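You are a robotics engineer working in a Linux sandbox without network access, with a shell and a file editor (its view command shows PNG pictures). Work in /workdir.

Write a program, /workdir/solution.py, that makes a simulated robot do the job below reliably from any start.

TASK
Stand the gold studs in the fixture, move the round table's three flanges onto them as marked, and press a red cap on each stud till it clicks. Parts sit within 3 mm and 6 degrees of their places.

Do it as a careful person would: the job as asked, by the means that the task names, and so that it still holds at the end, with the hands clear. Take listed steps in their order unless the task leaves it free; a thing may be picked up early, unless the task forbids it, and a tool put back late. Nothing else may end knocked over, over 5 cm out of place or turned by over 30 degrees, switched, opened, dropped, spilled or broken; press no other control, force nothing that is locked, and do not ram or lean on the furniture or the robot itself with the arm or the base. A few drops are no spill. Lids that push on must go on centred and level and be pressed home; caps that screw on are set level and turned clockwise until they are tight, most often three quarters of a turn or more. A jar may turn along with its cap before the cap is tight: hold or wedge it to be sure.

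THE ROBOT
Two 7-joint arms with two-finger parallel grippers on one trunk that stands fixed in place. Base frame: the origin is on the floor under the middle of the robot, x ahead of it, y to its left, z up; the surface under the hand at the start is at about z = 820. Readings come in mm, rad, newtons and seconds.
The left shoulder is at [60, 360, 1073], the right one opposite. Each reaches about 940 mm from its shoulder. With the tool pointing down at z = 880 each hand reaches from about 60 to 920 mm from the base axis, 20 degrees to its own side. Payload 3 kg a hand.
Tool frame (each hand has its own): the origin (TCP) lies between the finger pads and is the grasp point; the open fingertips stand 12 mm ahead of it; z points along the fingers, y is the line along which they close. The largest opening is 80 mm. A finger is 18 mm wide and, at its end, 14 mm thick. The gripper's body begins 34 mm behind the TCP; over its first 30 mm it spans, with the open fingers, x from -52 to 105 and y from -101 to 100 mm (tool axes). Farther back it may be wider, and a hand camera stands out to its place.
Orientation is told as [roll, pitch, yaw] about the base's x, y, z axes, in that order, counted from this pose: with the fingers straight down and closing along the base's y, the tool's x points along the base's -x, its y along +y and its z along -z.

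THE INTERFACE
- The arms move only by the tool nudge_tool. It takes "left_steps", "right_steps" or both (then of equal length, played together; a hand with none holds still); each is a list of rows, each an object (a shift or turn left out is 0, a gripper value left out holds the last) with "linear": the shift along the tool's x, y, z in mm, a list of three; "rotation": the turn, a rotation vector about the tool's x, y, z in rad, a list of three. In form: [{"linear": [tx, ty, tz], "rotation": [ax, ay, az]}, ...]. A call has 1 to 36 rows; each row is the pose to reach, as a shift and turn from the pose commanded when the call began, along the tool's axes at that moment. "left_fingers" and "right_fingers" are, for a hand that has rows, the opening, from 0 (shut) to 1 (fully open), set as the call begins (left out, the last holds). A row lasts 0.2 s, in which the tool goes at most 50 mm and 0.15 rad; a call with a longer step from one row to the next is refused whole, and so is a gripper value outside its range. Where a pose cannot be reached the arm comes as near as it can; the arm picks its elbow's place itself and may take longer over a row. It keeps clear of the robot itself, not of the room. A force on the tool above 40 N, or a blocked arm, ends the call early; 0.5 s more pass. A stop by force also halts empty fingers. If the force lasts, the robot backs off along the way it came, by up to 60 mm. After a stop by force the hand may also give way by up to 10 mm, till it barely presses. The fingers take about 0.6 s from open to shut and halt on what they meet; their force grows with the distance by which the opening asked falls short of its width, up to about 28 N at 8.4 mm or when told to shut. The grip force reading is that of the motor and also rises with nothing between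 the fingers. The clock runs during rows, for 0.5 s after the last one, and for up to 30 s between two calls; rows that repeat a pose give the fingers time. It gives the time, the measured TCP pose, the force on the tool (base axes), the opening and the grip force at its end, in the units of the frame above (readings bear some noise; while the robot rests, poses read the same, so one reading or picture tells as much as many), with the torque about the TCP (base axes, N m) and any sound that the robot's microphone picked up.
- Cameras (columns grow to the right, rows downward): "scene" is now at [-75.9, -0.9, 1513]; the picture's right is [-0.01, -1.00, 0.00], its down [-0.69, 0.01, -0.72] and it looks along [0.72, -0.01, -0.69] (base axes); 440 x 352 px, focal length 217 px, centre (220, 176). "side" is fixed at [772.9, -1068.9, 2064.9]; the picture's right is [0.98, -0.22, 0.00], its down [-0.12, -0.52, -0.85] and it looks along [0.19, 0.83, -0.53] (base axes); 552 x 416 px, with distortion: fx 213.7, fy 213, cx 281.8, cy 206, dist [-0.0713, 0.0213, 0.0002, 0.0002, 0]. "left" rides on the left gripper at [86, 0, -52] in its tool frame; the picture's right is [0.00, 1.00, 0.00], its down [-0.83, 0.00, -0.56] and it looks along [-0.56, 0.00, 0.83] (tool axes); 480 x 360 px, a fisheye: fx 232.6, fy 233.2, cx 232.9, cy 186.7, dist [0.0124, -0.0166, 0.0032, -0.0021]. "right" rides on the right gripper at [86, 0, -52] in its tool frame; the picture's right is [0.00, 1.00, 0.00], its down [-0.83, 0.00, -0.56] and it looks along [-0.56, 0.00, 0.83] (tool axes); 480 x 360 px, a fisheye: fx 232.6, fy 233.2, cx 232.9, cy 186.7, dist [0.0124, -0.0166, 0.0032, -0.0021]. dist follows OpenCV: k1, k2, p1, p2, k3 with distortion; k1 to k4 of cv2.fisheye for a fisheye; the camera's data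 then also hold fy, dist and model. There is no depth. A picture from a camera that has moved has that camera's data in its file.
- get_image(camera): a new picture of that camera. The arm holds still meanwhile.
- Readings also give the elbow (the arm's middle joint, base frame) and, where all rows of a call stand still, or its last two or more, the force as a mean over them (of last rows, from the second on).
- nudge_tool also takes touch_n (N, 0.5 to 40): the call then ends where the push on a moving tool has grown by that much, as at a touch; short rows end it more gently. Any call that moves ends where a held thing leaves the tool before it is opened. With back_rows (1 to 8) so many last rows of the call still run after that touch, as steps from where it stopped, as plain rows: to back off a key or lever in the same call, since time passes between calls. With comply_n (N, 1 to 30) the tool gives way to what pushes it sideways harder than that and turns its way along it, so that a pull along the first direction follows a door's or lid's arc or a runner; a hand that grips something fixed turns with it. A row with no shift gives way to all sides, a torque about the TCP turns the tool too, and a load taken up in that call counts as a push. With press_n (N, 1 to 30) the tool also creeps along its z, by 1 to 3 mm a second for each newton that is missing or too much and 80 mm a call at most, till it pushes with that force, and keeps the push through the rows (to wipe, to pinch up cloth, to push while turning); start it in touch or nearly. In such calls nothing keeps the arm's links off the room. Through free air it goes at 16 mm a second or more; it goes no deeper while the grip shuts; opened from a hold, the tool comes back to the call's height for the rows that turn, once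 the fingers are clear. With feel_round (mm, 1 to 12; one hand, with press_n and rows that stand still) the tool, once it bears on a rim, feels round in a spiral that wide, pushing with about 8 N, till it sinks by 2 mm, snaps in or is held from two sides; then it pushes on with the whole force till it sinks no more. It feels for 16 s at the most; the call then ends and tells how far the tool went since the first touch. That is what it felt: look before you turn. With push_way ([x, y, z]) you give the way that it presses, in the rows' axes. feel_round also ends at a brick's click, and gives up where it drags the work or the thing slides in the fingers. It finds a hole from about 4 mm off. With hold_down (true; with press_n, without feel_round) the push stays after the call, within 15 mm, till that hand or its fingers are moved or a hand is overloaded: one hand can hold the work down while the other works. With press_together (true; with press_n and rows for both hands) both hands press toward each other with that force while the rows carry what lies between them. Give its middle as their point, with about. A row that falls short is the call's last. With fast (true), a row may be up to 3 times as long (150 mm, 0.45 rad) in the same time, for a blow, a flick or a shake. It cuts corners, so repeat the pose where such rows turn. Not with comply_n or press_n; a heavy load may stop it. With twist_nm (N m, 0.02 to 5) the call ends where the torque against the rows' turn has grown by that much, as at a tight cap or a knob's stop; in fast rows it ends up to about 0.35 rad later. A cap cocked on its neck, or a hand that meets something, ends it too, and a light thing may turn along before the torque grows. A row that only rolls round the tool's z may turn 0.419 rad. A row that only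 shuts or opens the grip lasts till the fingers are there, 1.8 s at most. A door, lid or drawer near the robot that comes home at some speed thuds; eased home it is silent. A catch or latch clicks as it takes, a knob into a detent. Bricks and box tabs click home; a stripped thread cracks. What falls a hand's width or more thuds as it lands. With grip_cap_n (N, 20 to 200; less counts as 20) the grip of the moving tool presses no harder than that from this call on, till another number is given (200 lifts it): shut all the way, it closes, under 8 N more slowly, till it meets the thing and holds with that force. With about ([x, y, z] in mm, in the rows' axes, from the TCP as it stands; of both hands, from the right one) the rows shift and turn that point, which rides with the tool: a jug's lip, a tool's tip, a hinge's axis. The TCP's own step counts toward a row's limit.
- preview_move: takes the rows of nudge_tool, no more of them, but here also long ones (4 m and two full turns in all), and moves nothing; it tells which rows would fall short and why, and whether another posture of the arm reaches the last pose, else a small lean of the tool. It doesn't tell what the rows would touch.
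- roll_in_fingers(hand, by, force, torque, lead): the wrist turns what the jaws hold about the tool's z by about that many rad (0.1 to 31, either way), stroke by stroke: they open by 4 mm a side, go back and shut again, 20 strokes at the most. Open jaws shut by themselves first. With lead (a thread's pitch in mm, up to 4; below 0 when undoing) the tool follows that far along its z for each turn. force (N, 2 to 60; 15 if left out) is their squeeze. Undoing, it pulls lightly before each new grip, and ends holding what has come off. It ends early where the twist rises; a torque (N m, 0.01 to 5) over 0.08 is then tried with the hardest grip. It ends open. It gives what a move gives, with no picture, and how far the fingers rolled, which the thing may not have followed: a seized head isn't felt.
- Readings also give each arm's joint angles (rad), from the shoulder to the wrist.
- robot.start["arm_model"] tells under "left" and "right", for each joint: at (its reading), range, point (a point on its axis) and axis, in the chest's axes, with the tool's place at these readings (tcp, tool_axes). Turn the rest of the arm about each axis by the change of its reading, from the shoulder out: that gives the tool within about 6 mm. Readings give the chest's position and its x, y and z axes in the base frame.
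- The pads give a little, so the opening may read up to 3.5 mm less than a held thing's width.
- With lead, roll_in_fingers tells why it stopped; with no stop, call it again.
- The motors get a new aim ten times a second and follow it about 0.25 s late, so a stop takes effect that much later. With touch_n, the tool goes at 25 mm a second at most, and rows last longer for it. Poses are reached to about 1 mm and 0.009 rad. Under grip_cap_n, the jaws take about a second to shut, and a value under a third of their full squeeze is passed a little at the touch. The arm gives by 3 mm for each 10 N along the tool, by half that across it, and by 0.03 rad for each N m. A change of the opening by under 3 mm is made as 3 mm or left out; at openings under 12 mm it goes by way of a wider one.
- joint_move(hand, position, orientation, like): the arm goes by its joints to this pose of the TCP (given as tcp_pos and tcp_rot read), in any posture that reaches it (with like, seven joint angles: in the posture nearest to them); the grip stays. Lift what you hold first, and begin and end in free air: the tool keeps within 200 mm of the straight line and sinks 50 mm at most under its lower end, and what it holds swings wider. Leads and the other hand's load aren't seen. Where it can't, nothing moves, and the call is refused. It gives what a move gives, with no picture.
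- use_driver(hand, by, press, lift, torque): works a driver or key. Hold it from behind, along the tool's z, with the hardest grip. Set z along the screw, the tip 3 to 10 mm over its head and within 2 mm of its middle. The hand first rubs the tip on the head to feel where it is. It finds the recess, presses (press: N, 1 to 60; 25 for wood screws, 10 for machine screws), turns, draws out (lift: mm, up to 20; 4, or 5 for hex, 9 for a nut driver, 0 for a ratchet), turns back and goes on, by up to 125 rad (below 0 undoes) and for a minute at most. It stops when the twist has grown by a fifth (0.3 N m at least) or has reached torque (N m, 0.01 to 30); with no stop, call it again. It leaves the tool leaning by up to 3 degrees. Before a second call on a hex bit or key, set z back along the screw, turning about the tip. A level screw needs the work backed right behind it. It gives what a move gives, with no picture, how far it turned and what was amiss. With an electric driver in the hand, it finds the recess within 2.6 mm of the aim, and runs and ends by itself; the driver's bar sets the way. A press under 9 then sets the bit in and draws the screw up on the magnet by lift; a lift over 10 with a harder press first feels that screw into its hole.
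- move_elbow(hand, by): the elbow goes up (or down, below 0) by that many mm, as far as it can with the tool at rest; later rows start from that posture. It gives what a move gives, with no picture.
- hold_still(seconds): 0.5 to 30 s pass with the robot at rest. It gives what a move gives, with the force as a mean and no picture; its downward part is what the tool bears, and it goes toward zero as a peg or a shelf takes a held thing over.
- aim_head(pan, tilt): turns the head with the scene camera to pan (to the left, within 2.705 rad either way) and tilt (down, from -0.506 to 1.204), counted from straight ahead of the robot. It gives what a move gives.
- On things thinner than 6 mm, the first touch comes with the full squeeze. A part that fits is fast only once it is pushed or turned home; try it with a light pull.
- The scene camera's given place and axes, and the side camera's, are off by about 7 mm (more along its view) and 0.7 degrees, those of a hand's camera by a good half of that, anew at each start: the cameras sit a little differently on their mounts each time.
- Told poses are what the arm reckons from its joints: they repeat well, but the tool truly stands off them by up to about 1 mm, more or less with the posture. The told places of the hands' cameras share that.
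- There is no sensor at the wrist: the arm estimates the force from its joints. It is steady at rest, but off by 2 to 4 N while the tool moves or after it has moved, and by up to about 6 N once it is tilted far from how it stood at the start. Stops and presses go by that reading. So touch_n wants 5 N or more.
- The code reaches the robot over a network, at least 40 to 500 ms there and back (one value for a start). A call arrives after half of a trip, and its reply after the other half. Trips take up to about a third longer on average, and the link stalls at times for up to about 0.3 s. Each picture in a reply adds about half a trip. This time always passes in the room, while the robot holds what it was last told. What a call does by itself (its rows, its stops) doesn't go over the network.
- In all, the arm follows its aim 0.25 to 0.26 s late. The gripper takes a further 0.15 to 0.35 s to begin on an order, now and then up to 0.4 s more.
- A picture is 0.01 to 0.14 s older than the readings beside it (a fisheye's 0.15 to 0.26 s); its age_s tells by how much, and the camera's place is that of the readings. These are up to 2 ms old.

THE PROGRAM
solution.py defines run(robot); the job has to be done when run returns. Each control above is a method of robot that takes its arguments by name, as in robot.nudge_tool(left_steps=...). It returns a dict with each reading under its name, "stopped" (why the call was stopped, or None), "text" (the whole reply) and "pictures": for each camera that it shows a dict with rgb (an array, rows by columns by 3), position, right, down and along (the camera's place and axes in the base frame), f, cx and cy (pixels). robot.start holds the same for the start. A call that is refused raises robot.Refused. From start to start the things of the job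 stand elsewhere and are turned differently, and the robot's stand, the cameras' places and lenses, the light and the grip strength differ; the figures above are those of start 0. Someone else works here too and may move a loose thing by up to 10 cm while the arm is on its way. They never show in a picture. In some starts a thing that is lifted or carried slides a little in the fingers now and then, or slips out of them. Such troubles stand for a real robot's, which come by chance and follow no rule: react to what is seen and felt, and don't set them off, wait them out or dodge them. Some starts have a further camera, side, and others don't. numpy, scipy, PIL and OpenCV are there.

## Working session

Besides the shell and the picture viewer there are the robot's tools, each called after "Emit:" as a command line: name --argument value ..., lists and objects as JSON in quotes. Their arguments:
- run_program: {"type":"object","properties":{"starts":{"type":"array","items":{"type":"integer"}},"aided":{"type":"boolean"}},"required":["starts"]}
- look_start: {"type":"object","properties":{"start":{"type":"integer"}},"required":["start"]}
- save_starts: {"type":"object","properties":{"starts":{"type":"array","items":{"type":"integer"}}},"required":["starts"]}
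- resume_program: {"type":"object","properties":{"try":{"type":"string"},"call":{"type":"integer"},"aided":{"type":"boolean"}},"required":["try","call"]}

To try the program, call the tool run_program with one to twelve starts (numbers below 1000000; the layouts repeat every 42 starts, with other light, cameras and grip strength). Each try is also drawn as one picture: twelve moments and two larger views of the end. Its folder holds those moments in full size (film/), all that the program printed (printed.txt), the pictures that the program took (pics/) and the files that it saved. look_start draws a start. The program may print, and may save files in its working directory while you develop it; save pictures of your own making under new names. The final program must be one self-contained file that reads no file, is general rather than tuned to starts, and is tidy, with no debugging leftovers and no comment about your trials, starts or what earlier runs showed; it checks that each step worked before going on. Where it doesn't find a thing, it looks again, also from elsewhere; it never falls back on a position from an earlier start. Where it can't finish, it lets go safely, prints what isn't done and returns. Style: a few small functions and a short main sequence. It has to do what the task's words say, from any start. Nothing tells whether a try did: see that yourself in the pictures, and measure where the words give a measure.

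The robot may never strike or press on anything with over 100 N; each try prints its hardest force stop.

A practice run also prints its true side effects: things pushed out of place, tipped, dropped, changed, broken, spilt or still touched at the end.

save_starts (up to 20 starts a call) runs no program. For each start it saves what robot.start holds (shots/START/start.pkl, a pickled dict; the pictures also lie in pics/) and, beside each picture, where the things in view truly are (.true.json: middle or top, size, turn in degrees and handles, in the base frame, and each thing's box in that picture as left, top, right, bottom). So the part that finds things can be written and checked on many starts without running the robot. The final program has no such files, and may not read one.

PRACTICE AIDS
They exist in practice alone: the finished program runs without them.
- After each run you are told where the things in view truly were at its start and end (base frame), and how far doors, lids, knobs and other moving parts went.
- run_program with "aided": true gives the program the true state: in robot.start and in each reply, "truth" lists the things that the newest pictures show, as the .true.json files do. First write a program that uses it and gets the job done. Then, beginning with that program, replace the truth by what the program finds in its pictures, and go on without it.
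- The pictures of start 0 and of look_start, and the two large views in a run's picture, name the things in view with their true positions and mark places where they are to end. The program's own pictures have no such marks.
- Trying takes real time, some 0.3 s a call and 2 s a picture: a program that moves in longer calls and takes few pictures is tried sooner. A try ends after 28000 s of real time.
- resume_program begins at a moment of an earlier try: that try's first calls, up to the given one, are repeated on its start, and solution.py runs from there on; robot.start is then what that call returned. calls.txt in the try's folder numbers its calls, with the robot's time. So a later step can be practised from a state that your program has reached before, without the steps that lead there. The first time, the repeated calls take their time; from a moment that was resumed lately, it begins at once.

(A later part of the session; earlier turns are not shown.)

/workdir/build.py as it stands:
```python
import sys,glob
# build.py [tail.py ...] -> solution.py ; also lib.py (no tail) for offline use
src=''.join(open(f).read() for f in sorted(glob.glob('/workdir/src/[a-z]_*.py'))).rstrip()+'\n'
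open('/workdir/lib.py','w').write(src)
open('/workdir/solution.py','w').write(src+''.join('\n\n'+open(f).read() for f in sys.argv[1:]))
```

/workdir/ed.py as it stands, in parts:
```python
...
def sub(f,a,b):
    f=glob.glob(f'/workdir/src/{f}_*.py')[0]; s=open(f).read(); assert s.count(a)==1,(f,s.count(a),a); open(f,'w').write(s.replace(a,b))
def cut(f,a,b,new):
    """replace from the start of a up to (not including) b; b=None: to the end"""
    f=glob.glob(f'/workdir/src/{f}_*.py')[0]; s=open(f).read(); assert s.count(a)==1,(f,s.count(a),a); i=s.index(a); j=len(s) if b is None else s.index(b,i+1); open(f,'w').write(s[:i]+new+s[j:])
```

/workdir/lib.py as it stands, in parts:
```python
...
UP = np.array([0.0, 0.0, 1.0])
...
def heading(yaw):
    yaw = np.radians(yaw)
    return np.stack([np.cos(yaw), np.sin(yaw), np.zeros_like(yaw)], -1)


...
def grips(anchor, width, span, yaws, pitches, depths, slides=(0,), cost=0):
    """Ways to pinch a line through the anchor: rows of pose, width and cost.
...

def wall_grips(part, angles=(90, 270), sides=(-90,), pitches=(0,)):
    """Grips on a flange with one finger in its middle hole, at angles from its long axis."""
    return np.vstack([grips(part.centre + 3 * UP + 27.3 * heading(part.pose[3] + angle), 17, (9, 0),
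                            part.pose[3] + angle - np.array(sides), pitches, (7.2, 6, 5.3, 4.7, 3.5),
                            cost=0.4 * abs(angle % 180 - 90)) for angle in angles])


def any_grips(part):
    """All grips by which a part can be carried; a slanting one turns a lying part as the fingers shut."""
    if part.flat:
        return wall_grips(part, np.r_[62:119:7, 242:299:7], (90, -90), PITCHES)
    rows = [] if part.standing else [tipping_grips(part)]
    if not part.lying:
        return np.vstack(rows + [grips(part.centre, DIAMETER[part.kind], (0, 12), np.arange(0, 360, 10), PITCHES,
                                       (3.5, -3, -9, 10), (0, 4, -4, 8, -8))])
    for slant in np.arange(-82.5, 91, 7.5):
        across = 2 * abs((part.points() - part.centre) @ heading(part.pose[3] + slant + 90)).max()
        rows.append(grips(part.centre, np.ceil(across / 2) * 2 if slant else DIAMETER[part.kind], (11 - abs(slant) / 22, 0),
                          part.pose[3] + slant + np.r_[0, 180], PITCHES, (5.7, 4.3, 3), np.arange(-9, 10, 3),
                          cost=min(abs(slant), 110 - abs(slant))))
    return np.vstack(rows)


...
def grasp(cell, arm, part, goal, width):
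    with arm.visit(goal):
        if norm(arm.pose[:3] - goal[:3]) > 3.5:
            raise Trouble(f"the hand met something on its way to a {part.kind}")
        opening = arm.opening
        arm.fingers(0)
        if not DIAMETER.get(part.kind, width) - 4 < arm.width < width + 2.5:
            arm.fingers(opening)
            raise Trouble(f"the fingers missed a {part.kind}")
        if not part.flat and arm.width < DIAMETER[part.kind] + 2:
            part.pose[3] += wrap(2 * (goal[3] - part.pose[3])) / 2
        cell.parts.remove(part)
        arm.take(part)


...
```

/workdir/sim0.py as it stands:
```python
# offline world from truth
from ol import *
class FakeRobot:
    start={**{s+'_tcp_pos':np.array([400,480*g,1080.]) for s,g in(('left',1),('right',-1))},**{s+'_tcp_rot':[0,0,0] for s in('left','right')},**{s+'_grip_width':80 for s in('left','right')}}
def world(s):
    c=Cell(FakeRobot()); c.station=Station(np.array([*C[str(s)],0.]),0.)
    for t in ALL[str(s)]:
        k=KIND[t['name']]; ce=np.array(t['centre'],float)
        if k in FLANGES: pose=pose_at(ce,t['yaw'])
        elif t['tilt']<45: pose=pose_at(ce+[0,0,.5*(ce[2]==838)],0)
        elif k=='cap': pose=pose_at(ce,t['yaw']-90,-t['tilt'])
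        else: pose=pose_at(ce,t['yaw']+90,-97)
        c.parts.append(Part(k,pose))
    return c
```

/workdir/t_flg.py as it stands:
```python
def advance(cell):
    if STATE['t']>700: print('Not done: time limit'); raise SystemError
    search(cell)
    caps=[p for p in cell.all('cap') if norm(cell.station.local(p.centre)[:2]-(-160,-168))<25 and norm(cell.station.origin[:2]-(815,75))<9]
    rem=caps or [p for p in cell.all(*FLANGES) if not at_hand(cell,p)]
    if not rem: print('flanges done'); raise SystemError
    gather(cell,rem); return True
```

```bash
cd /workdir && cat src/e_parts.py; cat ed.py; cat t_fl.py
```

```text
# ---------------------------------------------------------------- parts

def rod(radius, ends, levels):
    return np.vstack([ring(radius, 10) @ spin(18.0 * level) + z * UP for level, z in enumerate(np.linspace(*ends, levels))])


def flange_outline(offset):
    """Points round a flange and round its middle hole, moved out of the metal by the offset."""
    normals = heading(np.r_[0:61.1:30.5, 61.1, 61.1, 61.1, 61.1, 75.5])
    quarter = np.array([[46.0, 0, 0]]) * np.r_[1, 1, 1, 0.75, 0.5, 0.25, 0, 0][:, None]
    quarter = quarter + normals * (35.5 + offset - quarter[:, :1] * 22.5 / 46)
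    quarters = [quarter * [x, y, 1] for x, y in product((1, -1), repeat=2)]
    return np.vstack(quarters + [ring(22.5 - offset, 16)])


COLOURS = {"stud": "gold", "cap": "red", "brass": "warm", "copper": "warm", "blue": "blue", "rake": "steel"}
FLANGES = ("brass", "copper", "blue")
PLATE = np.vstack([flange_outline(0) + 3 * UP, flange_outline(0) - 3 * UP])
SKINS = {"stud": np.vstack([rod(9, (15.5, 18.5), 2), rod(5, (-18.5, 10), 5)]), "cap": rod(7, (-12, 12), 4),
         "rake": np.vstack([PLATE] + [rod(5, (-31, -8), 4) + [x, 0, 0] for x in (-46, 46)]), **dict.fromkeys(FLANGES, PLATE)}
DIAMETER, LYING = {"stud": 10, "cap": 14}, {"stud": -97, "cap": -90}
POSTURES = {kind: ((0, [0]), (pitch, range(0, 360, 20))) for kind, pitch in LYING.items()}
OFFSETS = np.array([-1.1, -3.0, 1.1, 3.0])
ROUND_OUTLINES = {      # along the axis, radius, and angle round the axis, counted from across the line of sight
    "stud": np.array([*product((-16, -10, -4, 2, 8), [5], (0, 180)), *product([-18.5], [4.6], (-50, -90, -130)),
                      *product([18.5], [9], range(10, 171, 26)), *product([15.5], [9], (-12, -38, -142, -168))]),
    "cap": np.array([*product((-10, -5, 0, 5, 10), [7], (0, 180)), *product([12], [7], range(30, 151, 30)),
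                     *product([-12], [7], range(-150, -29, 30))])}


def flat_outlines(kind, poses, eye):
    """Points just inside and just outside the outline of a flange; only the rake's top face shows its colour."""
    points = placed(flange_outline(0), poses)
    normals = placed(flange_outline(1), poses) - points
    points = points + 3 * UP * np.sign(np.sum(normals * (points - eye), -1, keepdims=True) + 1e6 * (kind == "rake"))
    return np.concatenate([points + offset * normals for offset in OFFSETS], 1)


def round_outlines(kind, poses, eye):
    """Points just inside and just outside the outline that a round part shows to the eye."""
    along, radius, angle = ROUND_OUTLINES[kind].T[..., None]
    axis, sight = tool_axes(poses)[:, None, :, 2], unit(poses[:, None, :3] - eye)
    across = unit(np.cross(axis, sight))
    upward, sideways = np.cross(sight, across) * np.sin(np.radians(angle)), across * np.cos(np.radians(angle))
    rim = np.cross(axis, across) * np.sign(np.sum(axis * sight, -1, keepdims=True)) * np.sin(np.radians(angle))
    points = poses[:, None, :3] + along * axis + radius * (sideways + rim)
    points[..., 2] = np.maximum(points[..., 2], BAR_TOP * (poses[:, 2:3] > BAR_TOP + 12))       # a pocket hides a stud's foot
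    return np.concatenate([points + offset * (sideways + upward) for offset in OFFSETS], 1)


class Part:
    """A loose part, with a pose like a hand's: it stands at pitch 0, and lying, its foot points along the yaw."""

    def __init__(self, kind, pose):
        self.kind, self.pose, self.flat = kind, pose, kind not in POSTURES

    @property
    def centre(self):
        return self.pose[:3]

    @property
    def lying(self):
        return 45 < abs(self.pose[4]) < 135

    @property
    def standing(self):
        return abs(self.pose[4]) <= 45

    def points(self):
        return placed(SKINS[self.kind], self.pose)

    def prisms(self):
        (x, y, z, yaw, _), top = self.pose, self.points()[:, 2].max()
        if self.flat:
            studs = [post(*(self.centre + end * heading(yaw))[:2], 5, top) for end in (-46, 46) if self.kind == "rake"]
            return [[x, y, half, 0, yaw, radius, z - 15, z + 3] for half, radius in ((0, 35.5), (25, 25), (46, 13))] + studs
        if self.kind == "cap":
            return [[x, y, 12, 7, yaw, 0, 700, top] if self.lying else post(x, y, 7, top)]
        if self.lying:
            return [[x, y, 18.5, 5, yaw, 0, 700, z + 6], [*placed(17 * UP[None], self.pose)[0, :2], 2, 9, yaw, 0, 700, top]]
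        return [post(x, y, 9, z - 15), post(x, y, 5, top)]

    def contrast(self, view, poses):
        """For each pose and outline point: how much more of the part's colour is inside than outside."""
        points = (flat_outlines if self.flat else round_outlines)(self.kind, poses, view.eye)
        inside, outside = np.split(view.sample(COLOURS[self.kind], points), 2, 1)
        if self.kind == "rake":     # steel has little colour, so a step in brightness counts too
            within, without = np.split(view.sample("light", points), 2, 1)
            inside = inside + np.minimum(3 * abs(within - without) / (within + without + 0.1), 0.5)
        return inside - outside

    def choose(self, views, poses):
        """Takes the pose that matches best, of those that are not sunk into the bench."""
        poses = poses[placed(SKINS[self.kind][::3], poses)[..., 2].min(1) > BENCH - 1.5]
        scores = sum(np.nan_to_num(self.contrast(view, poses) - 0.2).mean(1) for view in views)
        self.pose = poses[np.argmax(scores)]
        return scores.max()

    def fit(self, views, free=False):
        """Moves the pose to the best match nearby; only a free fit changes the height and the pitch."""
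        steps = [3, 3, 3 * free, 4 if self.flat else 12 * self.lying, 5 * (free and self.lying)]
        moves = np.array(list(product(*([0, -step, step] if step else [0] for step in steps))))
        for scale in (1, 1, 0.5, 0.5, 0.25, 0.25, 0.12, 0.12, 0.06):
            score = self.choose(views, self.pose + scale * moves)
        return score

    def land(self, views):
        """Lowers a part that seems to float over the bench along a line of sight, if it matches about as well there."""
        drops = np.arange(0, 15, 0.5)
        drop = drops[np.argmin(gap(self.points() - drops[:, None, None] * UP, widened(views[0].prisms, 2), 1).min(1) > 0.2)]
        if drop > 2 and self.points()[:, 2].min() - drop < BAR_TOP - 5:
            floating, score = self.pose, self.choose(views, self.pose[None])
            sights = self.centre - [view.eye for view in views]
            self.choose(views, shifted(self.pose, drop * sights / -sights[:, 2:]))
            if self.fit(views) < 0.85 * score:
                self.pose = floating

    def settle(self, views):
        """A part that seems to be all but at rest on the bench or on the round table is taken to be so."""
        self.land(views)
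        resting = pose_at(self.centre, self.pose[3], LYING[self.kind] if self.lying else self.pose[4])
        resting[2] += BENCH - placed(SKINS[self.kind], resting)[:, 2].min()
        if self.flat and self.centre[2] > 880:
            resting[2] = np.clip(self.centre[2], TABLE_TOP + 3.5, TABLE_TOP + 6)
        if abs(resting[2] - self.pose[2]) < (5 if self.flat else 2.2):
            self.pose = resting
            self.fit(views)

    def shade(self, views, colour, points):
        """The colour at points of the part, given in its own frame, in all the views that show them."""
        values = np.hstack([view.sample(colour, placed(points, self.pose)) for view in views])
        return values[np.isfinite(values)]

    def orient(self, view):
        """Turns a cap's pose end for end if a close view shows its dark bore at the other end than its foot."""
        facing = tool_axes(self.pose)[:, 2] @ unit(view.eye - self.centre)
        end = self.shade([view], "light", np.vstack([ring(4, 12), ring(2, 8)]) + 12 * np.sign(facing) * UP)
        if self.kind == "cap" and abs(facing) > 0.72 and norm(view.eye - self.centre) < 150 and len(end) > 15:
            if (np.percentile(end, 10) < 0.6 * np.percentile(end, 90)) != (facing > 0):
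                self.pose = pose_at(self.centre, self.pose[3] + 180, -180 - self.pose[4] if self.lying else 180 - self.pose[4])

    def support(self, views):
        """How much of the part is in sight, summed over the views, and how well that much matches."""
        contrast = np.hstack([self.contrast(view, self.pose[None])[0] for view in views])
        seen = np.isfinite(contrast)
        return seen.mean() * len(views), contrast[seen].sum() / max(seen.sum(), 1)

    def shows_in(self, views):
        seen, match = self.support(views)
        if seen < 0.35 or match < 0.4:
            return False
        if COLOURS[self.kind] == "warm":
            return (np.percentile(self.shade(views, "ruddy", flange_outline(-5)), 75) > 0.42) == (self.kind == "copper")
        return True


def grid(reach, step):
    return np.array([[x, y, 0] for x, y in product(np.arange(-reach, reach + 1, step), repeat=2)])


def best_views(views, kind, centre):
    """The nearest views that show the place; flat parts must not be seen too much from the side."""
    flat = kind not in POSTURES
    views = [view for view in views if np.isfinite(view.sample("light", centre + ring(30 if flat else 8))).mean() > 0.4
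             and norm(view.eye - centre) < 450 and unit(view.eye - centre)[2] > 0.42 * flat]
    return sorted(views, key=lambda view: norm(view.eye - centre))[:4]


def best_part(kind, views, centres):
    """The part of this kind, about one of the centres, that matches the views best."""
    found = []
    for pitch, yaws in POSTURES.get(kind, [(0, range(0, 180, 10))]):
        part = Part(kind, None)
        part.choose(views[:3], np.vstack([pose_at(centres, yaw, pitch) for yaw in yaws]))
        found.append((part.fit(views, free=len(views) > 1), part))
    part = max(found, key=lambda pair: pair[0])[1]
    part.settle(views)
    return part


def discover(kind, views, known, allowed):
    """The parts of a kind that the views show, besides the known ones, at allowed places; the surest come first."""
    found, flat = [], kind not in POSTURES
    for view in views:
        for spot, area in view.blobs(COLOURS[kind], known + found):
            back = (view.eye - spot) / (view.eye - spot)[2]
            near = best_views(views, kind, spot + 7 * back)
            if area < (500 if flat else 40) or not allowed(kind, spot) or not near:
                continue
            rises = [6 if spot[2] > BAR_TOP + 5 else 3] if flat else [1, 7, 13, 19, 25]
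            part = best_part(kind, near, np.vstack([spot + rise * back + (grid(30, 6) if flat else grid(8, 4)) for rise in rises]))
            if part.shows_in(near) and allowed(kind, part.centre) and all(
                    norm(part.centre - other.centre) > (30 if other.flat and flat else 10) for other in known + found):
                found.append(part)
    return sorted(found, key=lambda part: -np.prod(part.support(best_views(views, kind, part.centre) or views)))
import glob
def sub(f,a,b):
    f=glob.glob(f'/workdir/src/{f}_*.py')[0]; s=open(f).read(); assert s.count(a)==1,(f,s.count(a),a); open(f,'w').write(s.replace(a,b))
def cut(f,a,b,new):
    """replace from the start of a up to (not including) b; b=None: to the end"""
    f=glob.glob(f'/workdir/src/{f}_*.py')[0]; s=open(f).read(); assert s.count(a)==1,(f,s.count(a),a); i=s.index(a); j=len(s) if b is None else s.index(b,i+1); open(f,'w').write(s[:i]+new+s[j:])
from sim0 import *
import sys
rng=np.random.default_rng(0)
for s in range(42):
    c=world(s); out=[]
    c.parts=c.all(*FLANGES)
    for p in list(c.parts):
        best=None
        for m in (6,4,2.4,1.4,0.3,-2.2):
            o=next(approaches(c,p,any_grips(p),c.arms,m),None)
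            if o: best=(m,o); break
        l=c.station.local(p.centre)
        if not best: out.append('%s(%d,%d,%d) NONE'%(p.kind,l[0],l[1],p.pose[3]))
        else:
            m,(arm,path,op,w)=best; g=path[-1]; st=arm.strain(g[None])[0]
            if m<6 or st>40 or w>17 or abs(g[4])>20: out.append('%s(%d,%d,%d) m%.1f %s p%d w%d s%d'%(p.kind,l[0],l[1],p.pose[3],m,arm.side[0],g[4],w,st))
    if out: print(s,c.station.origin[:2],' | '.join(out),flush=True)
```

```bash
cd /workdir && python - <<'E'
from ed import *
cut('h','def wall_grips','def any_grips','''def wall_grips(part, angles=(90, 270), sides=(-90,), pitches=(0,)):
    """Grips on a flange with one finger in its middle hole, at angles from its long axis; it tapers toward its ends."""
    rows = []
    for angle in angles:
        taper = np.radians(max(abs(angle % 180 - 90) - 29, 0))
        width, yaw = np.round((35.5 + 9 * np.sin(taper)) / np.cos(taper) - 18.8), part.pose[3] + angle
        rows.append(grips(part.centre + 3 * UP + (18.8 + width / 2) * heading(yaw), width, (9, 0), yaw - np.array(sides), pitches,
                          (7.2, 6, 5.3, 4.7, 3.5), cost=0.4 * abs(angle % 180 - 90) + 70 * taper))
    return np.vstack(rows)


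''')
sub('h','np.r_[62:119:7, 242:299:7]','np.r_[41:140:7, 221:320:7]')
sub('h','DIAMETER.get(part.kind, width) - 4','DIAMETER.get(part.kind, min(width, 17)) - 4')
E
python build.py dev.py t_flg.py && time python t_fl.py
```

```text
2 [815. 375.] brass(72,-84,-96) m6.0 l p45 w18 s0 | copper(32,154,-172) m4.0 l p17 w17 s14
4 [865. 325.] brass(71,-129,-128) m6.0 l p53 w17 s32 | copper(66,87,138) m6.0 l p-24 w17 s68
5 [865. 175.] copper(26,108,-46) m6.0 l p-24 w17 s0
7 [865. 275.] brass(12,-123,-83) m6.0 l p-33 w17 s0 | copper(13,100,93) m6.0 l p-24 w17 s4
8 [765. 125.] brass(41,-100,-145) m1.4 l p53 w17 s5
9 [865. 325.] brass(52,-117,39) m6.0 l p45 w17 s0 | copper(51,105,-167) m6.0 l p-33 w17 s1
10 [865. 275.] brass(36,-115,178) m6.0 l p38 w17 s0 | copper(4,116,-144) m6.0 l p-24 w17 s0
11 [865. 175.] brass(51,-130,-129) m6.0 l p53 w18 s61
13 [865. 175.] brass(-8,-76,-108) m6.0 l p45 w17 s1 | copper(9,99,-143) m6.0 l p-24 w17 s0
14 [815.  75.] brass(18,-84,45) m6.0 r p-33 w17 s0
15 [865. 125.] brass(17,-91,-104) m6.0 l p-33 w20 s61 | copper(21,148,175) m6.0 l p-24 w17 s0
17 [765. 225.] copper(-40,100,176) m1.4 l p17 w17 s0
18 [865. 225.] brass(65,-110,130) m6.0 l p45 w20 s57 | copper(45,108,86) m6.0 l p53 w17 s5
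19 [765. 325.] blue(-98,42,78) m4.0 l p17 w17 s0
20 [765. 275.] brass(61,-108,-89) m6.0 l p-24 w17 s0
21 [815. 275.] brass(54,-110,147) m6.0 l p-24 w17 s0
23 [915. 275.] brass(25,-90,-15) m6.0 l p45 w17 s37 | copper(0,128,180) m6.0 l p38 w17 s0
26 [865. 325.] brass(0,-128,0) m6.0 l p-24 w17 s0 | copper(28,87,-72) m6.0 l p-24 w17 s7
27 [815. 175.] brass(41,-93,33) m6.0 l p53 w17 s20
29 [715. 275.] blue(-99,31,-150) m2.4 l p17 w17 s0
30 [915. 125.] brass(-12,-99,75) m6.0 l p53 w22 s71 | copper(36,119,-110) m6.0 l p45 w18 s61
31 [865. 325.] brass(61,-95,50) m6.0 l p45 w17 s3 | copper(21,122,81) m6.0 l p30 w17 s0
33 [865. 225.] brass(0,-128,0) m6.0 l p30 w17 s0 | copper(14,83,-116) m6.0 l p-24 w17 s0
34 [715. 175.] copper(37,107,157) m6.0 l p53 w20 s62
36 [815. 125.] brass(62,-113,-60) m6.0 l p-33 w17 s56
37 [915. 225.] brass(23,-148,171) m6.0 l p53 w17 s78 | copper(0,128,180) m6.0 l p38 w17 s0
38 [915. 325.] brass(14,-140,175) m6.0 l p45 w17 s20 | copper(9,87,83) m6.0 l p53 w17 s5
41 [815. 275.] brass(53,-121,-128) m6.0 l p-24 w17 s0 | copper(60,109,88) m6.0 l p-24 w17 s2
real	1m33.047s
user	1m28.116s
sys	0m5.079s
```

Emit:
run_program --starts '[72,57,60,76,79,53,78,50]' --aided true

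```text
start 72: the program ran to its end; ended at 192 s after 130 calls; force stops 0; side effects: none; picture: runs/031_start72/film.png
truly, at the start (base frame, mm): gold stud middle [708.0, 64.0, 842.0], turned 176.0 degrees; gold stud middle [740.0, -233.0, 838.0], turned -160.0 degrees; gold stud middle [800.0, 12.0, 838.0], turned -178.0 degrees; gold stud middle [805.0, 69.0, 838.0], turned -117.0 degrees; gold stud middle [802.0, -361.0, 838.0], turned 40.0 degrees; gold stud middle [681.0, -439.0, 838.0], turned 89.0 degrees; brass flange middle [903.0, 26.0, 893.0], turned 75.0 degrees; copper flange middle [951.0, 244.0, 894.0], turned -110.0 degrees; blue flange middle [787.0, 125.0, 891.0], turned -90.0 degrees; red thread cap middle [722.0, -406.0, 827.0], turned -11.0 degrees; red thread cap middle [637.0, -172.0, 827.0], turned -94.0 degrees; red thread cap middle [693.0, -269.0, 835.0], turned -122.0 degrees; red thread cap middle [629.0, -324.0, 827.0], turned -171.0 degrees; red thread cap middle [795.0, -438.0, 827.0], turned 26.0 degrees; red thread cap middle [717.0, -479.0, 827.0], turned 130.0 degrees; round table index button middle [731.0, -159.0, 865.0], slid to -0.0 (shut 0.0, open 4.0)
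truly, at the end (base frame, mm): gold stud middle [708.0, 64.0, 842.0], turned 176.0 degrees; gold stud middle [740.0, -233.0, 838.0], turned -160.0 degrees; gold stud middle [800.0, 12.0, 838.0], turned -178.0 degrees; gold stud middle [805.0, 69.0, 838.0], turned -117.0 degrees; gold stud middle [802.0, -361.0, 838.0], turned 40.0 degrees; gold stud middle [681.0, -439.0, 838.0], turned 89.0 degrees; brass flange middle [484.0, -65.0, 823.0], turned 56.0 degrees; copper flange middle [485.0, 350.0, 823.0], turned -6.0 degrees; blue flange middle [527.0, 129.0, 823.0], turned -90.0 degrees; red thread cap middle [722.0, -406.0, 827.0], turned -11.0 degrees; red thread cap middle [637.0, -172.0, 827.0], turned -94.0 degrees; red thread cap middle [693.0, -269.0, 835.0], turned -122.0 degrees; red thread cap middle [629.0, -324.0, 827.0], turned -171.0 degrees; red thread cap middle [795.0, -438.0, 827.0], turned 26.0 degrees; red thread cap middle [717.0, -479.0, 827.0], turned 130.0 degrees; round table power switch middle [731.0, -98.0, 872.0], turned to 0.0 degrees (shut 0.0, open 90.0)
truly, parts that move: round table index button slides from 0 (shut) to 4 (open) mm: -0 at the start, -0 to -0 on the way, -0 at the end; round table power switch turns from 0 (shut) to 90 (open) degrees: 0 at the start, 0 to 0 on the way, 0 at the end; small round table turns from 0 (shut) to 360 (open) degrees: -0 at the start, -0 to -0 on the way, 0 at the end; scale power button slides from 0 (shut) to 4 (open) mm: -0 at the start, -0 to -0 on the way, -0 at the end
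[119] Setback: a blue has slipped out
[191] flanges done

start 57: the program ran to its end; ended at 247 s after 164 calls; force stops 0; side effects: none; picture: runs/031_start57/film.png
truly, at the start (base frame, mm): gold stud middle [627.0, -152.0, 838.0], turned 105.0 degrees; gold stud middle [774.0, -23.0, 838.0], turned 175.0 degrees; gold stud middle [682.0, -269.0, 838.0], turned 85.0 degrees; gold stud middle [630.0, -499.0, 838.0], turned 40.0 degrees; gold stud middle [720.0, -357.0, 838.0], turned 93.0 degrees; gold stud middle [625.0, -68.0, 838.0], turned 146.0 degrees; brass flange middle [882.0, 34.0, 893.0], turned -104.0 degrees; copper flange middle [886.0, 273.0, 894.0], turned 175.0 degrees; blue flange middle [737.0, 125.0, 891.0], turned -90.0 degrees; red thread cap middle [593.0, -449.0, 827.0], turned -122.0 degrees; red thread cap middle [650.0, -254.0, 834.0], turned 77.0 degrees; red thread cap middle [673.0, -443.0, 827.0], turned -43.0 degrees; red thread cap middle [654.0, -330.0, 834.0], turned -149.0 degrees; red thread cap middle [590.0, -203.0, 831.0], turned 77.0 degrees; red thread cap middle [578.0, -374.0, 827.0], turned -149.0 degrees; round table power switch middle [681.0, -98.0, 872.0], turned to 0.0 degrees (shut 0.0, open 90.0)
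truly, at the end (base frame, mm): gold stud middle [627.0, -152.0, 838.0], turned 105.0 degrees; gold stud middle [774.0, -23.0, 838.0], turned 175.0 degrees; gold stud middle [682.0, -269.0, 838.0], turned 85.0 degrees; gold stud middle [630.0, -499.0, 838.0], turned 40.0 degrees; gold stud middle [720.0, -357.0, 838.0], turned 93.0 degrees; gold stud middle [625.0, -68.0, 838.0], turned 146.0 degrees; brass flange middle [482.0, 197.0, 823.0], turned -93.0 degrees; copper flange middle [438.0, 45.0, 823.0], turned -162.0 degrees; blue flange middle [437.0, -133.0, 823.0], turned -89.0 degrees; red thread cap middle [593.0, -449.0, 827.0], turned -122.0 degrees; red thread cap middle [650.0, -254.0, 834.0], turned 77.0 degrees; red thread cap middle [673.0, -443.0, 827.0], turned -43.0 degrees; red thread cap middle [654.0, -330.0, 834.0], turned -149.0 degrees; red thread cap middle [590.0, -203.0, 831.0], turned 77.0 degrees; red thread cap middle [578.0, -374.0, 827.0], turned -149.0 degrees; round table power switch middle [681.0, -98.0, 872.0], turned to 0.0 degrees (shut 0.0, open 90.0)
truly, parts that move: round table power switch turns from 0 (shut) to 90 (open) degrees: 0 at the start, 0 to 0 on the way, 0 at the end; small round table turns from 0 (shut) to 360 (open) degrees: 0 at the start, 0 to 0 on the way, 0 at the end; round table index button slides from 0 (shut) to 4 (open) mm: -0 at the start, -0 to -0 on the way, -0 at the end
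[117] Setback: a copper has slipped out
[195] Setback: the fingers missed a brass
[246] flanges done

start 60: the program ran to its end; ended at 720 s after 505 calls; force stops 0; side effects: none; picture: runs/031_start60/film.png
truly, at the start (base frame, mm): gold stud middle [772.0, -89.0, 838.0], turned -34.0 degrees; gold stud middle [580.0, 33.0, 838.0], turned -72.0 degrees; gold stud middle [727.0, 138.0, 838.0], turned 28.0 degrees; gold stud middle [674.0, -377.0, 838.0], turned -82.0 degrees; gold stud middle [737.0, -357.0, 838.0], turned 104.0 degrees; brass flange middle [930.0, 115.0, 893.0], turned 130.0 degrees; copper flange middle [910.0, 333.0, 894.0], turned 86.0 degrees; blue flange middle [737.0, 225.0, 891.0], turned -90.0 degrees; red thread cap middle [634.0, -346.0, 827.0], turned 69.0 degrees; red thread cap middle [587.0, -328.0, 827.0], turned -78.0 degrees; red thread cap middle [695.0, -197.0, 827.0], turned -20.0 degrees; red thread cap middle [697.0, -340.0, 827.0], turned -105.0 degrees; red thread cap middle [621.0, -76.0, 827.0], turned -37.0 degrees; red thread cap middle [646.0, -216.0, 835.0], turned 88.0 degrees; round table index button middle [681.0, -59.0, 865.0], slid to -0.0 (shut 0.0, open 4.0); round table power switch middle [681.0, 2.0, 872.0], turned to 0.0 degrees (shut 0.0, open 90.0)
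truly, at the end (base frame, mm): gold stud middle [580.0, 33.0, 838.0], turned -72.0 degrees; gold stud middle [727.0, 141.0, 838.0], turned 27.0 degrees; gold stud middle [674.0, -377.0, 838.0], turned -82.0 degrees; gold stud middle [737.0, -357.0, 838.0], turned 104.0 degrees; brass flange middle [724.0, 100.0, 825.0], turned 178.0 degrees; copper flange middle [910.0, 333.0, 894.0], turned 86.0 degrees; blue flange middle [737.0, 225.0, 891.0], turned -90.0 degrees; red thread cap middle [634.0, -346.0, 827.0], turned 69.0 degrees; red thread cap middle [587.0, -328.0, 827.0], turned -78.0 degrees; red thread cap middle [695.0, -197.0, 827.0], turned -20.0 degrees; red thread cap middle [697.0, -340.0, 827.0], turned -105.0 degrees; red thread cap middle [621.0, -76.0, 827.0], turned -37.0 degrees; red thread cap middle [646.0, -216.0, 835.0], turned 88.0 degrees; round table power switch middle [681.0, 2.0, 872.0], turned to 0.0 degrees (shut 0.0, open 90.0); round table index button middle [681.0, -59.0, 865.0], slid to -0.0 (shut 0.0, open 4.0); steel cup middle [760.0, -180.0, 845.0], turned -90.0 degrees
truly, parts that move: round table index button slides from 0 (shut) to 4 (open) mm: -0 at the start, -0 to -0 on the way, -0 at the end; round table power switch turns from 0 (shut) to 90 (open) degrees: 0 at the start, 0 to 0 on the way, 0 at the end; small round table turns from 0 (shut) to 360 (open) degrees: 0 at the start, 0 to 0 on the way, -0 at the end; scale pan slides from 0 (shut) to 8 (open) mm: -0 at the start, -0 to -0 on the way, -0 at the end; upper bench drawer slides from 0 (shut) to 360 (open) mm: 0 at the start, 0 to 0 on the way, 0 at the end; scale power button slides from 0 (shut) to 4 (open) mm: -0 at the start, -0 to -0 on the way,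 -0 at the end; scale tare button slides from 0 (shut) to 4 (open) mm: -0 at the start, -0 to -0 on the way, -0 at the end
[133] Setback: a brass has slipped out
[336] Setback: not all parts were found (brass)
[473] Setback: it found no way there; nothing moved
[704] Setback: not all parts were found (brass)
[719] Not done: time limit

start 76: the program ran to its end; ended at 187 s after 126 calls; force stops 0; side effects: none; picture: runs/031_start76/film.png
truly, at the start (base frame, mm): gold stud middle [544.0, 19.0, 838.0], turned 158.0 degrees; gold stud middle [442.0, 116.0, 842.0], turned 52.0 degrees; gold stud middle [552.0, -378.0, 838.0], turned -72.0 degrees; gold stud middle [443.0, -80.0, 838.0], turned 115.0 degrees; gold stud middle [625.0, -147.0, 838.0], turned 102.0 degrees; gold stud middle [433.0, -406.0, 838.0], turned 33.0 degrees; brass flange middle [767.0, 63.0, 894.0], turned 70.0 degrees; copper flange middle [752.0, 282.0, 891.0], turned 157.0 degrees; blue flange middle [614.0, 166.0, 894.0], turned 103.0 degrees; red thread cap middle [487.0, -147.0, 828.0], turned 80.0 degrees; red thread cap middle [582.0, -340.0, 827.0], turned -20.0 degrees; red thread cap middle [530.0, -244.0, 827.0], turned -6.0 degrees; red thread cap middle [446.0, -17.0, 827.0], turned 87.0 degrees; red thread cap middle [454.0, -364.0, 827.0], turned 169.0 degrees; red thread cap middle [488.0, -420.0, 827.0], turned 91.0 degrees; stud middle [611.0, -225.0, 840.0], turned -87.0 degrees
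truly, at the end (base frame, mm): gold stud middle [544.0, 19.0, 838.0], turned 158.0 degrees; gold stud middle [552.0, -378.0, 838.0], turned -72.0 degrees; gold stud middle [625.0, -147.0, 838.0], turned 102.0 degrees; gold stud middle [433.0, -406.0, 838.0], turned 33.0 degrees; brass flange middle [288.0, -19.0, 823.0], turned 170.0 degrees; copper flange middle [286.0, -193.0, 823.0], turned 150.0 degrees; blue flange middle [285.0, -324.0, 823.0], turned 91.0 degrees; red thread cap middle [582.0, -340.0, 827.0], turned -20.0 degrees; red thread cap middle [530.0, -244.0, 827.0], turned -6.0 degrees; red thread cap middle [454.0, -364.0, 827.0], turned 169.0 degrees; red thread cap middle [488.0, -420.0, 827.0], turned 91.0 degrees; stud middle [599.0, -239.0, 841.0], turned 88.0 degrees; round table index button middle [531.0, -109.0, 865.0], slid to -0.0 (shut 0.0, open 4.0); stud middle [611.0, -225.0, 840.0], turned -87.0 degrees; steel cup middle [610.0, -230.0, 845.0], turned -90.0 degrees; stud middle [641.0, -378.0, 827.0], turned -25.0 degrees
truly, parts that move: small round table turns from 0 (shut) to 360 (open) degrees: -0 at the start, -0 to -0 on the way, -0 at the end; round table power switch turns from 0 (shut) to 90 (open) degrees: 0 at the start, 0 to 0 on the way, 0 at the end; round table index button slides from 0 (shut) to 4 (open) mm: -0 at the start, -0 to -0 on the way, -0 at the end; scale pan slides from 0 (shut) to 8 (open) mm: -0 at the start, -0 to -0 on the way, -0 at the end; gauge plunger slides from 0 (shut) to 70 (open) mm: 0 at the start, 0 to 0 on the way, 0 at the end; arbor press ram slides from 0 (shut) to 42 (open) mm: 0 at the start, 0 to 0 on the way, 0 at the end; scale power button slides from 0 (shut) to 4 (open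) mm: -0 at the start, -0 to -0 on the way, -0 at the end; scale tare button slides from 0 (shut) to 4 (open) mm: -0 at the start, -0 to -0 on the way, -0 at the end
[186] flanges done

start 79: the program ran to its end; ended at 185 s after 121 calls; force stops 0; side effects: none; picture: runs/031_start79/film.png
truly, at the start (base frame, mm): gold stud middle [638.0, 124.0, 842.0], turned -6.0 degrees; gold stud middle [776.0, -352.0, 838.0], turned 168.0 degrees; gold stud middle [751.0, -119.0, 827.0], turned -180.0 degrees; gold stud middle [791.0, -270.0, 838.0], turned 82.0 degrees; gold stud middle [778.0, 68.0, 838.0], turned -89.0 degrees; brass flange middle [938.0, 77.0, 894.0], turned 171.0 degrees; copper flange middle [915.0, 353.0, 891.0], turned -180.0 degrees; blue flange middle [830.0, 203.0, 894.0], turned -145.0 degrees; red thread cap middle [740.0, -292.0, 827.0], turned 121.0 degrees; red thread cap middle [634.0, -297.0, 827.0], turned 131.0 degrees; red thread cap middle [692.0, -141.0, 835.0], turned 121.0 degrees; red thread cap middle [634.0, -63.0, 827.0], turned 81.0 degrees; red thread cap middle [629.0, -8.0, 827.0], turned -105.0 degrees; red thread cap middle [682.0, -370.0, 827.0], turned -19.0 degrees; round table index button middle [731.0, -59.0, 865.0], slid to -0.0 (shut 0.0, open 4.0); round table power switch middle [731.0, 2.0, 872.0], turned to 0.0 degrees (shut 0.0, open 90.0)
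truly, at the end (base frame, mm): gold stud middle [776.0, -352.0, 838.0], turned 168.0 degrees; gold stud middle [751.0, -119.0, 827.0], turned -180.0 degrees; brass flange middle [488.0, -33.0, 823.0], turned -171.0 degrees; copper flange middle [486.0, 257.0, 823.0], turned -132.0 degrees; blue flange middle [487.0, -209.0, 823.0], turned -149.0 degrees; red thread cap middle [634.0, -297.0, 827.0], turned 131.0 degrees; red thread cap middle [692.0, -141.0, 835.0], turned 121.0 degrees; red thread cap middle [682.0, -370.0, 827.0], turned -19.0 degrees; round table index button middle [731.0, -59.0, 865.0], slid to -0.0 (shut 0.0, open 4.0); steel cup middle [810.0, -180.0, 845.0], turned -90.0 degrees; stud middle [841.0, -328.0, 827.0], turned -25.0 degrees; stud middle [890.0, -318.0, 827.0], turned -170.0 degrees; stud middle [868.0, -379.0, 827.0], turned 65.0 degrees
truly, parts that move: round table index button slides from 0 (shut) to 4 (open) mm: -0 at the start, -0 to -0 on the way, -0 at the end; round table power switch turns from 0 (shut) to 90 (open) degrees: 0 at the start, 0 to 0 on the way, 0 at the end; small round table turns from 0 (shut) to 360 (open) degrees: -0 at the start, -0 to -0 on the way, 0 at the end
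[184] flanges done

start 53: the program ran to its end; ended at 224 s after 148 calls; force stops 0; side effects: none; picture: runs/031_start53/film.png
truly, at the start (base frame, mm): gold stud middle [679.0, -408.0, 838.0], turned 134.0 degrees; gold stud middle [594.0, -64.0, 838.0], turned -112.0 degrees; gold stud middle [749.0, -310.0, 838.0], turned 102.0 degrees; gold stud middle [603.0, -403.0, 838.0], turned 64.0 degrees; gold stud middle [770.0, -141.0, 838.0], turned 78.0 degrees; gold stud middle [704.0, -320.0, 838.0], turned 28.0 degrees; brass flange middle [916.0, 45.0, 894.0], turned -129.0 degrees; copper flange middle [865.0, 303.0, 891.0], turned 180.0 degrees; blue flange middle [737.0, 175.0, 891.0], turned -90.0 degrees; red thread cap middle [606.0, -361.0, 827.0], turned -15.0 degrees; red thread cap middle [657.0, 84.0, 831.0], turned 4.0 degrees; red thread cap middle [732.0, -366.0, 827.0], turned -30.0 degrees; red thread cap middle [659.0, -243.0, 835.0], turned -20.0 degrees; red thread cap middle [600.0, -105.0, 827.0], turned 126.0 degrees; red thread cap middle [710.0, 55.0, 827.0], turned -73.0 degrees; round table power switch middle [681.0, -48.0, 872.0], turned to 0.0 degrees (shut 0.0, open 90.0)
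truly, at the end (base frame, mm): gold stud middle [679.0, -408.0, 838.0], turned 134.0 degrees; gold stud middle [594.0, -64.0, 838.0], turned -112.0 degrees; gold stud middle [749.0, -310.0, 838.0], turned 102.0 degrees; gold stud middle [603.0, -403.0, 838.0], turned 64.0 degrees; gold stud middle [770.0, -141.0, 838.0], turned 78.0 degrees; gold stud middle [704.0, -320.0, 838.0], turned 28.0 degrees; brass flange middle [436.0, 5.0, 823.0], turned -125.0 degrees; copper flange middle [434.0, 182.0, 823.0], turned -29.0 degrees; blue flange middle [435.0, -259.0, 823.0], turned -90.0 degrees; red thread cap middle [606.0, -361.0, 827.0], turned -15.0 degrees; red thread cap middle [657.0, 84.0, 831.0], turned 4.0 degrees; red thread cap middle [732.0, -366.0, 827.0], turned -30.0 degrees; red thread cap middle [659.0, -243.0, 835.0], turned -20.0 degrees; red thread cap middle [600.0, -105.0, 827.0], turned 126.0 degrees; red thread cap middle [710.0, 55.0, 827.0], turned -73.0 degrees; round table power switch middle [681.0, -48.0, 872.0], turned to 0.0 degrees (shut 0.0, open 90.0)
truly, parts that move: round table power switch turns from 0 (shut) to 90 (open) degrees: 0 at the start, 0 to 0 on the way, 0 at the end; small round table turns from 0 (shut) to 360 (open) degrees: 0 at the start, 0 to 0 on the way, 0 at the end; round table index button slides from 0 (shut) to 4 (open) mm: -0 at the start, -0 to -0 on the way, -0 at the end; scale pan slides from 0 (shut) to 8 (open) mm: -0 at the start, -0 to -0 on the way, -0 at the end
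[152] Setback: a copper has slipped out
[224] flanges done

start 78: the program ran to its end; ended at 199 s after 123 calls; force stops 0; side effects: none; picture: runs/031_start78/film.png
truly, at the start (base frame, mm): gold stud middle [550.0, -144.0, 838.0], turned -154.0 degrees; gold stud middle [632.0, -313.0, 838.0], turned -70.0 degrees; gold stud middle [726.0, -142.0, 827.0], turned -136.0 degrees; gold stud middle [702.0, -360.0, 838.0], turned -68.0 degrees; gold stud middle [548.0, -408.0, 838.0], turned -82.0 degrees; gold stud middle [618.0, -434.0, 838.0], turned 42.0 degrees; brass flange middle [877.0, 12.0, 893.0], turned -60.0 degrees; copper flange middle [837.0, 238.0, 894.0], turned -37.0 degrees; blue flange middle [717.0, 61.0, 893.0], turned 70.0 degrees; red thread cap middle [675.0, 73.0, 827.0], turned -162.0 degrees; red thread cap middle [643.0, -11.0, 827.0], turned -128.0 degrees; red thread cap middle [601.0, -355.0, 834.0], turned -177.0 degrees; red thread cap middle [527.0, -201.0, 827.0], turned 136.0 degrees; red thread cap middle [724.0, -204.0, 827.0], turned 83.0 degrees; red thread cap middle [611.0, -205.0, 833.0], turned 74.0 degrees; stud middle [699.0, -289.0, 841.0], turned 88.0 degrees
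truly, at the end (base frame, mm): gold stud middle [550.0, -144.0, 838.0], turned -154.0 degrees; gold stud middle [632.0, -313.0, 838.0], turned -70.0 degrees; gold stud middle [702.0, -360.0, 838.0], turned -68.0 degrees; gold stud middle [548.0, -408.0, 838.0], turned -82.0 degrees; gold stud middle [618.0, -434.0, 838.0], turned 42.0 degrees; brass flange middle [385.0, -24.0, 823.0], turned -57.0 degrees; copper flange middle [385.0, -243.0, 823.0], turned -31.0 degrees; blue flange middle [429.0, 131.0, 823.0], turned 88.0 degrees; red thread cap middle [675.0, 73.0, 827.0], turned -162.0 degrees; red thread cap middle [643.0, -11.0, 827.0], turned -128.0 degrees; red thread cap middle [601.0, -355.0, 834.0], turned -177.0 degrees; red thread cap middle [527.0, -201.0, 827.0], turned 136.0 degrees; red thread cap middle [724.0, -204.0, 827.0], turned 83.0 degrees; red thread cap middle [611.0, -205.0, 833.0], turned 74.0 degrees; round table index button middle [631.0, -159.0, 865.0], slid to -0.0 (shut 0.0, open 4.0); round table power switch middle [631.0, -98.0, 872.0], turned to 0.0 degrees (shut 0.0, open 90.0)
truly, parts that move: round table power switch turns from 0 (shut) to 90 (open) degrees: 0 at the start, 0 to 0 on the way, 0 at the end; small round table turns from 0 (shut) to 360 (open) degrees: 0 at the start, 0 to 0 on the way, 0 at the end; round table index button slides from 0 (shut) to 4 (open) mm: -0 at the start, -0 to -0 on the way, -0 at the end; scale pan slides from 0 (shut) to 8 (open) mm: -0 at the start, -0 to -0 on the way, -0 at the end; scale power button slides from 0 (shut) to 4 (open) mm: -0 at the start, -0 to -0 on the way, -0 at the end; scale tare button slides from 0 (shut) to 4 (open) mm: -0 at the start, -0 to -0 on the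 way, -0 at the end
[198] flanges done

start 50: the program ran to its end; ended at 238 s after 154 calls; force stops 0; side effects: none; picture: runs/031_start50/film.png
truly, at the start (base frame, mm): gold stud middle [619.0, -465.0, 838.0], turned 21.0 degrees; gold stud middle [490.0, -393.0, 838.0], turned -43.0 degrees; gold stud middle [664.0, 32.0, 838.0], turned 101.0 degrees; gold stud middle [676.0, -63.0, 838.0], turned 63.0 degrees; gold stud middle [635.0, -364.0, 838.0], turned 165.0 degrees; gold stud middle [586.0, -419.0, 838.0], turned 135.0 degrees; brass flange middle [806.0, 25.0, 891.0], turned -145.0 degrees; copper flange middle [765.0, 253.0, 891.0], turned -180.0 degrees; blue flange middle [635.0, 152.0, 894.0], turned -90.0 degrees; red thread cap middle [573.0, -471.0, 827.0], turned -155.0 degrees; red thread cap middle [487.0, -98.0, 827.0], turned -172.0 degrees; red thread cap middle [582.0, 33.0, 827.0], turned 40.0 degrees; red thread cap middle [517.0, -173.0, 827.0], turned -19.0 degrees; red thread cap middle [587.0, -299.0, 827.0], turned -120.0 degrees; red thread cap middle [590.0, -266.0, 827.0], turned -77.0 degrees; round table index button middle [581.0, -159.0, 865.0], slid to -0.0 (shut 0.0, open 4.0)
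truly, at the end (base frame, mm): gold stud middle [619.0, -465.0, 838.0], turned 21.0 degrees; gold stud middle [490.0, -393.0, 838.0], turned -43.0 degrees; gold stud middle [664.0, 32.0, 838.0], turned 101.0 degrees; gold stud middle [676.0, -63.0, 838.0], turned 63.0 degrees; gold stud middle [635.0, -364.0, 838.0], turned 165.0 degrees; gold stud middle [586.0, -419.0, 838.0], turned 135.0 degrees; brass flange middle [427.0, 94.0, 823.0], turned -69.0 degrees; copper flange middle [336.0, -177.0, 823.0], turned -180.0 degrees; blue flange middle [335.0, 20.0, 823.0], turned -89.0 degrees; red thread cap middle [573.0, -471.0, 827.0], turned -155.0 degrees; red thread cap middle [487.0, -98.0, 827.0], turned -172.0 degrees; red thread cap middle [582.0, 33.0, 827.0], turned 40.0 degrees; red thread cap middle [517.0, -173.0, 827.0], turned -19.0 degrees; red thread cap middle [587.0, -299.0, 827.0], turned -120.0 degrees; red thread cap middle [590.0, -266.0, 827.0], turned -77.0 degrees; round table power switch middle [581.0, -98.0, 872.0], turned to 0.0 degrees (shut 0.0, open 90.0)
truly, parts that move: round table index button slides from 0 (shut) to 4 (open) mm: -0 at the start, -0 to -0 on the way, -0 at the end; round table power switch turns from 0 (shut) to 90 (open) degrees: 0 at the start, 0 to 0 on the way, 0 at the end; small round table turns from 0 (shut) to 360 (open) degrees: -0 at the start, -0 to -0 on the way, 0 at the end; scale pan slides from 0 (shut) to 8 (open) mm: -0 at the start, -0 to -0 on the way, -0 at the end; scale power button slides from 0 (shut) to 4 (open) mm: -0 at the start, -0 to -0 on the way, -0 at the end
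[184] Setback: a brass has slipped out
[237] flanges done
```

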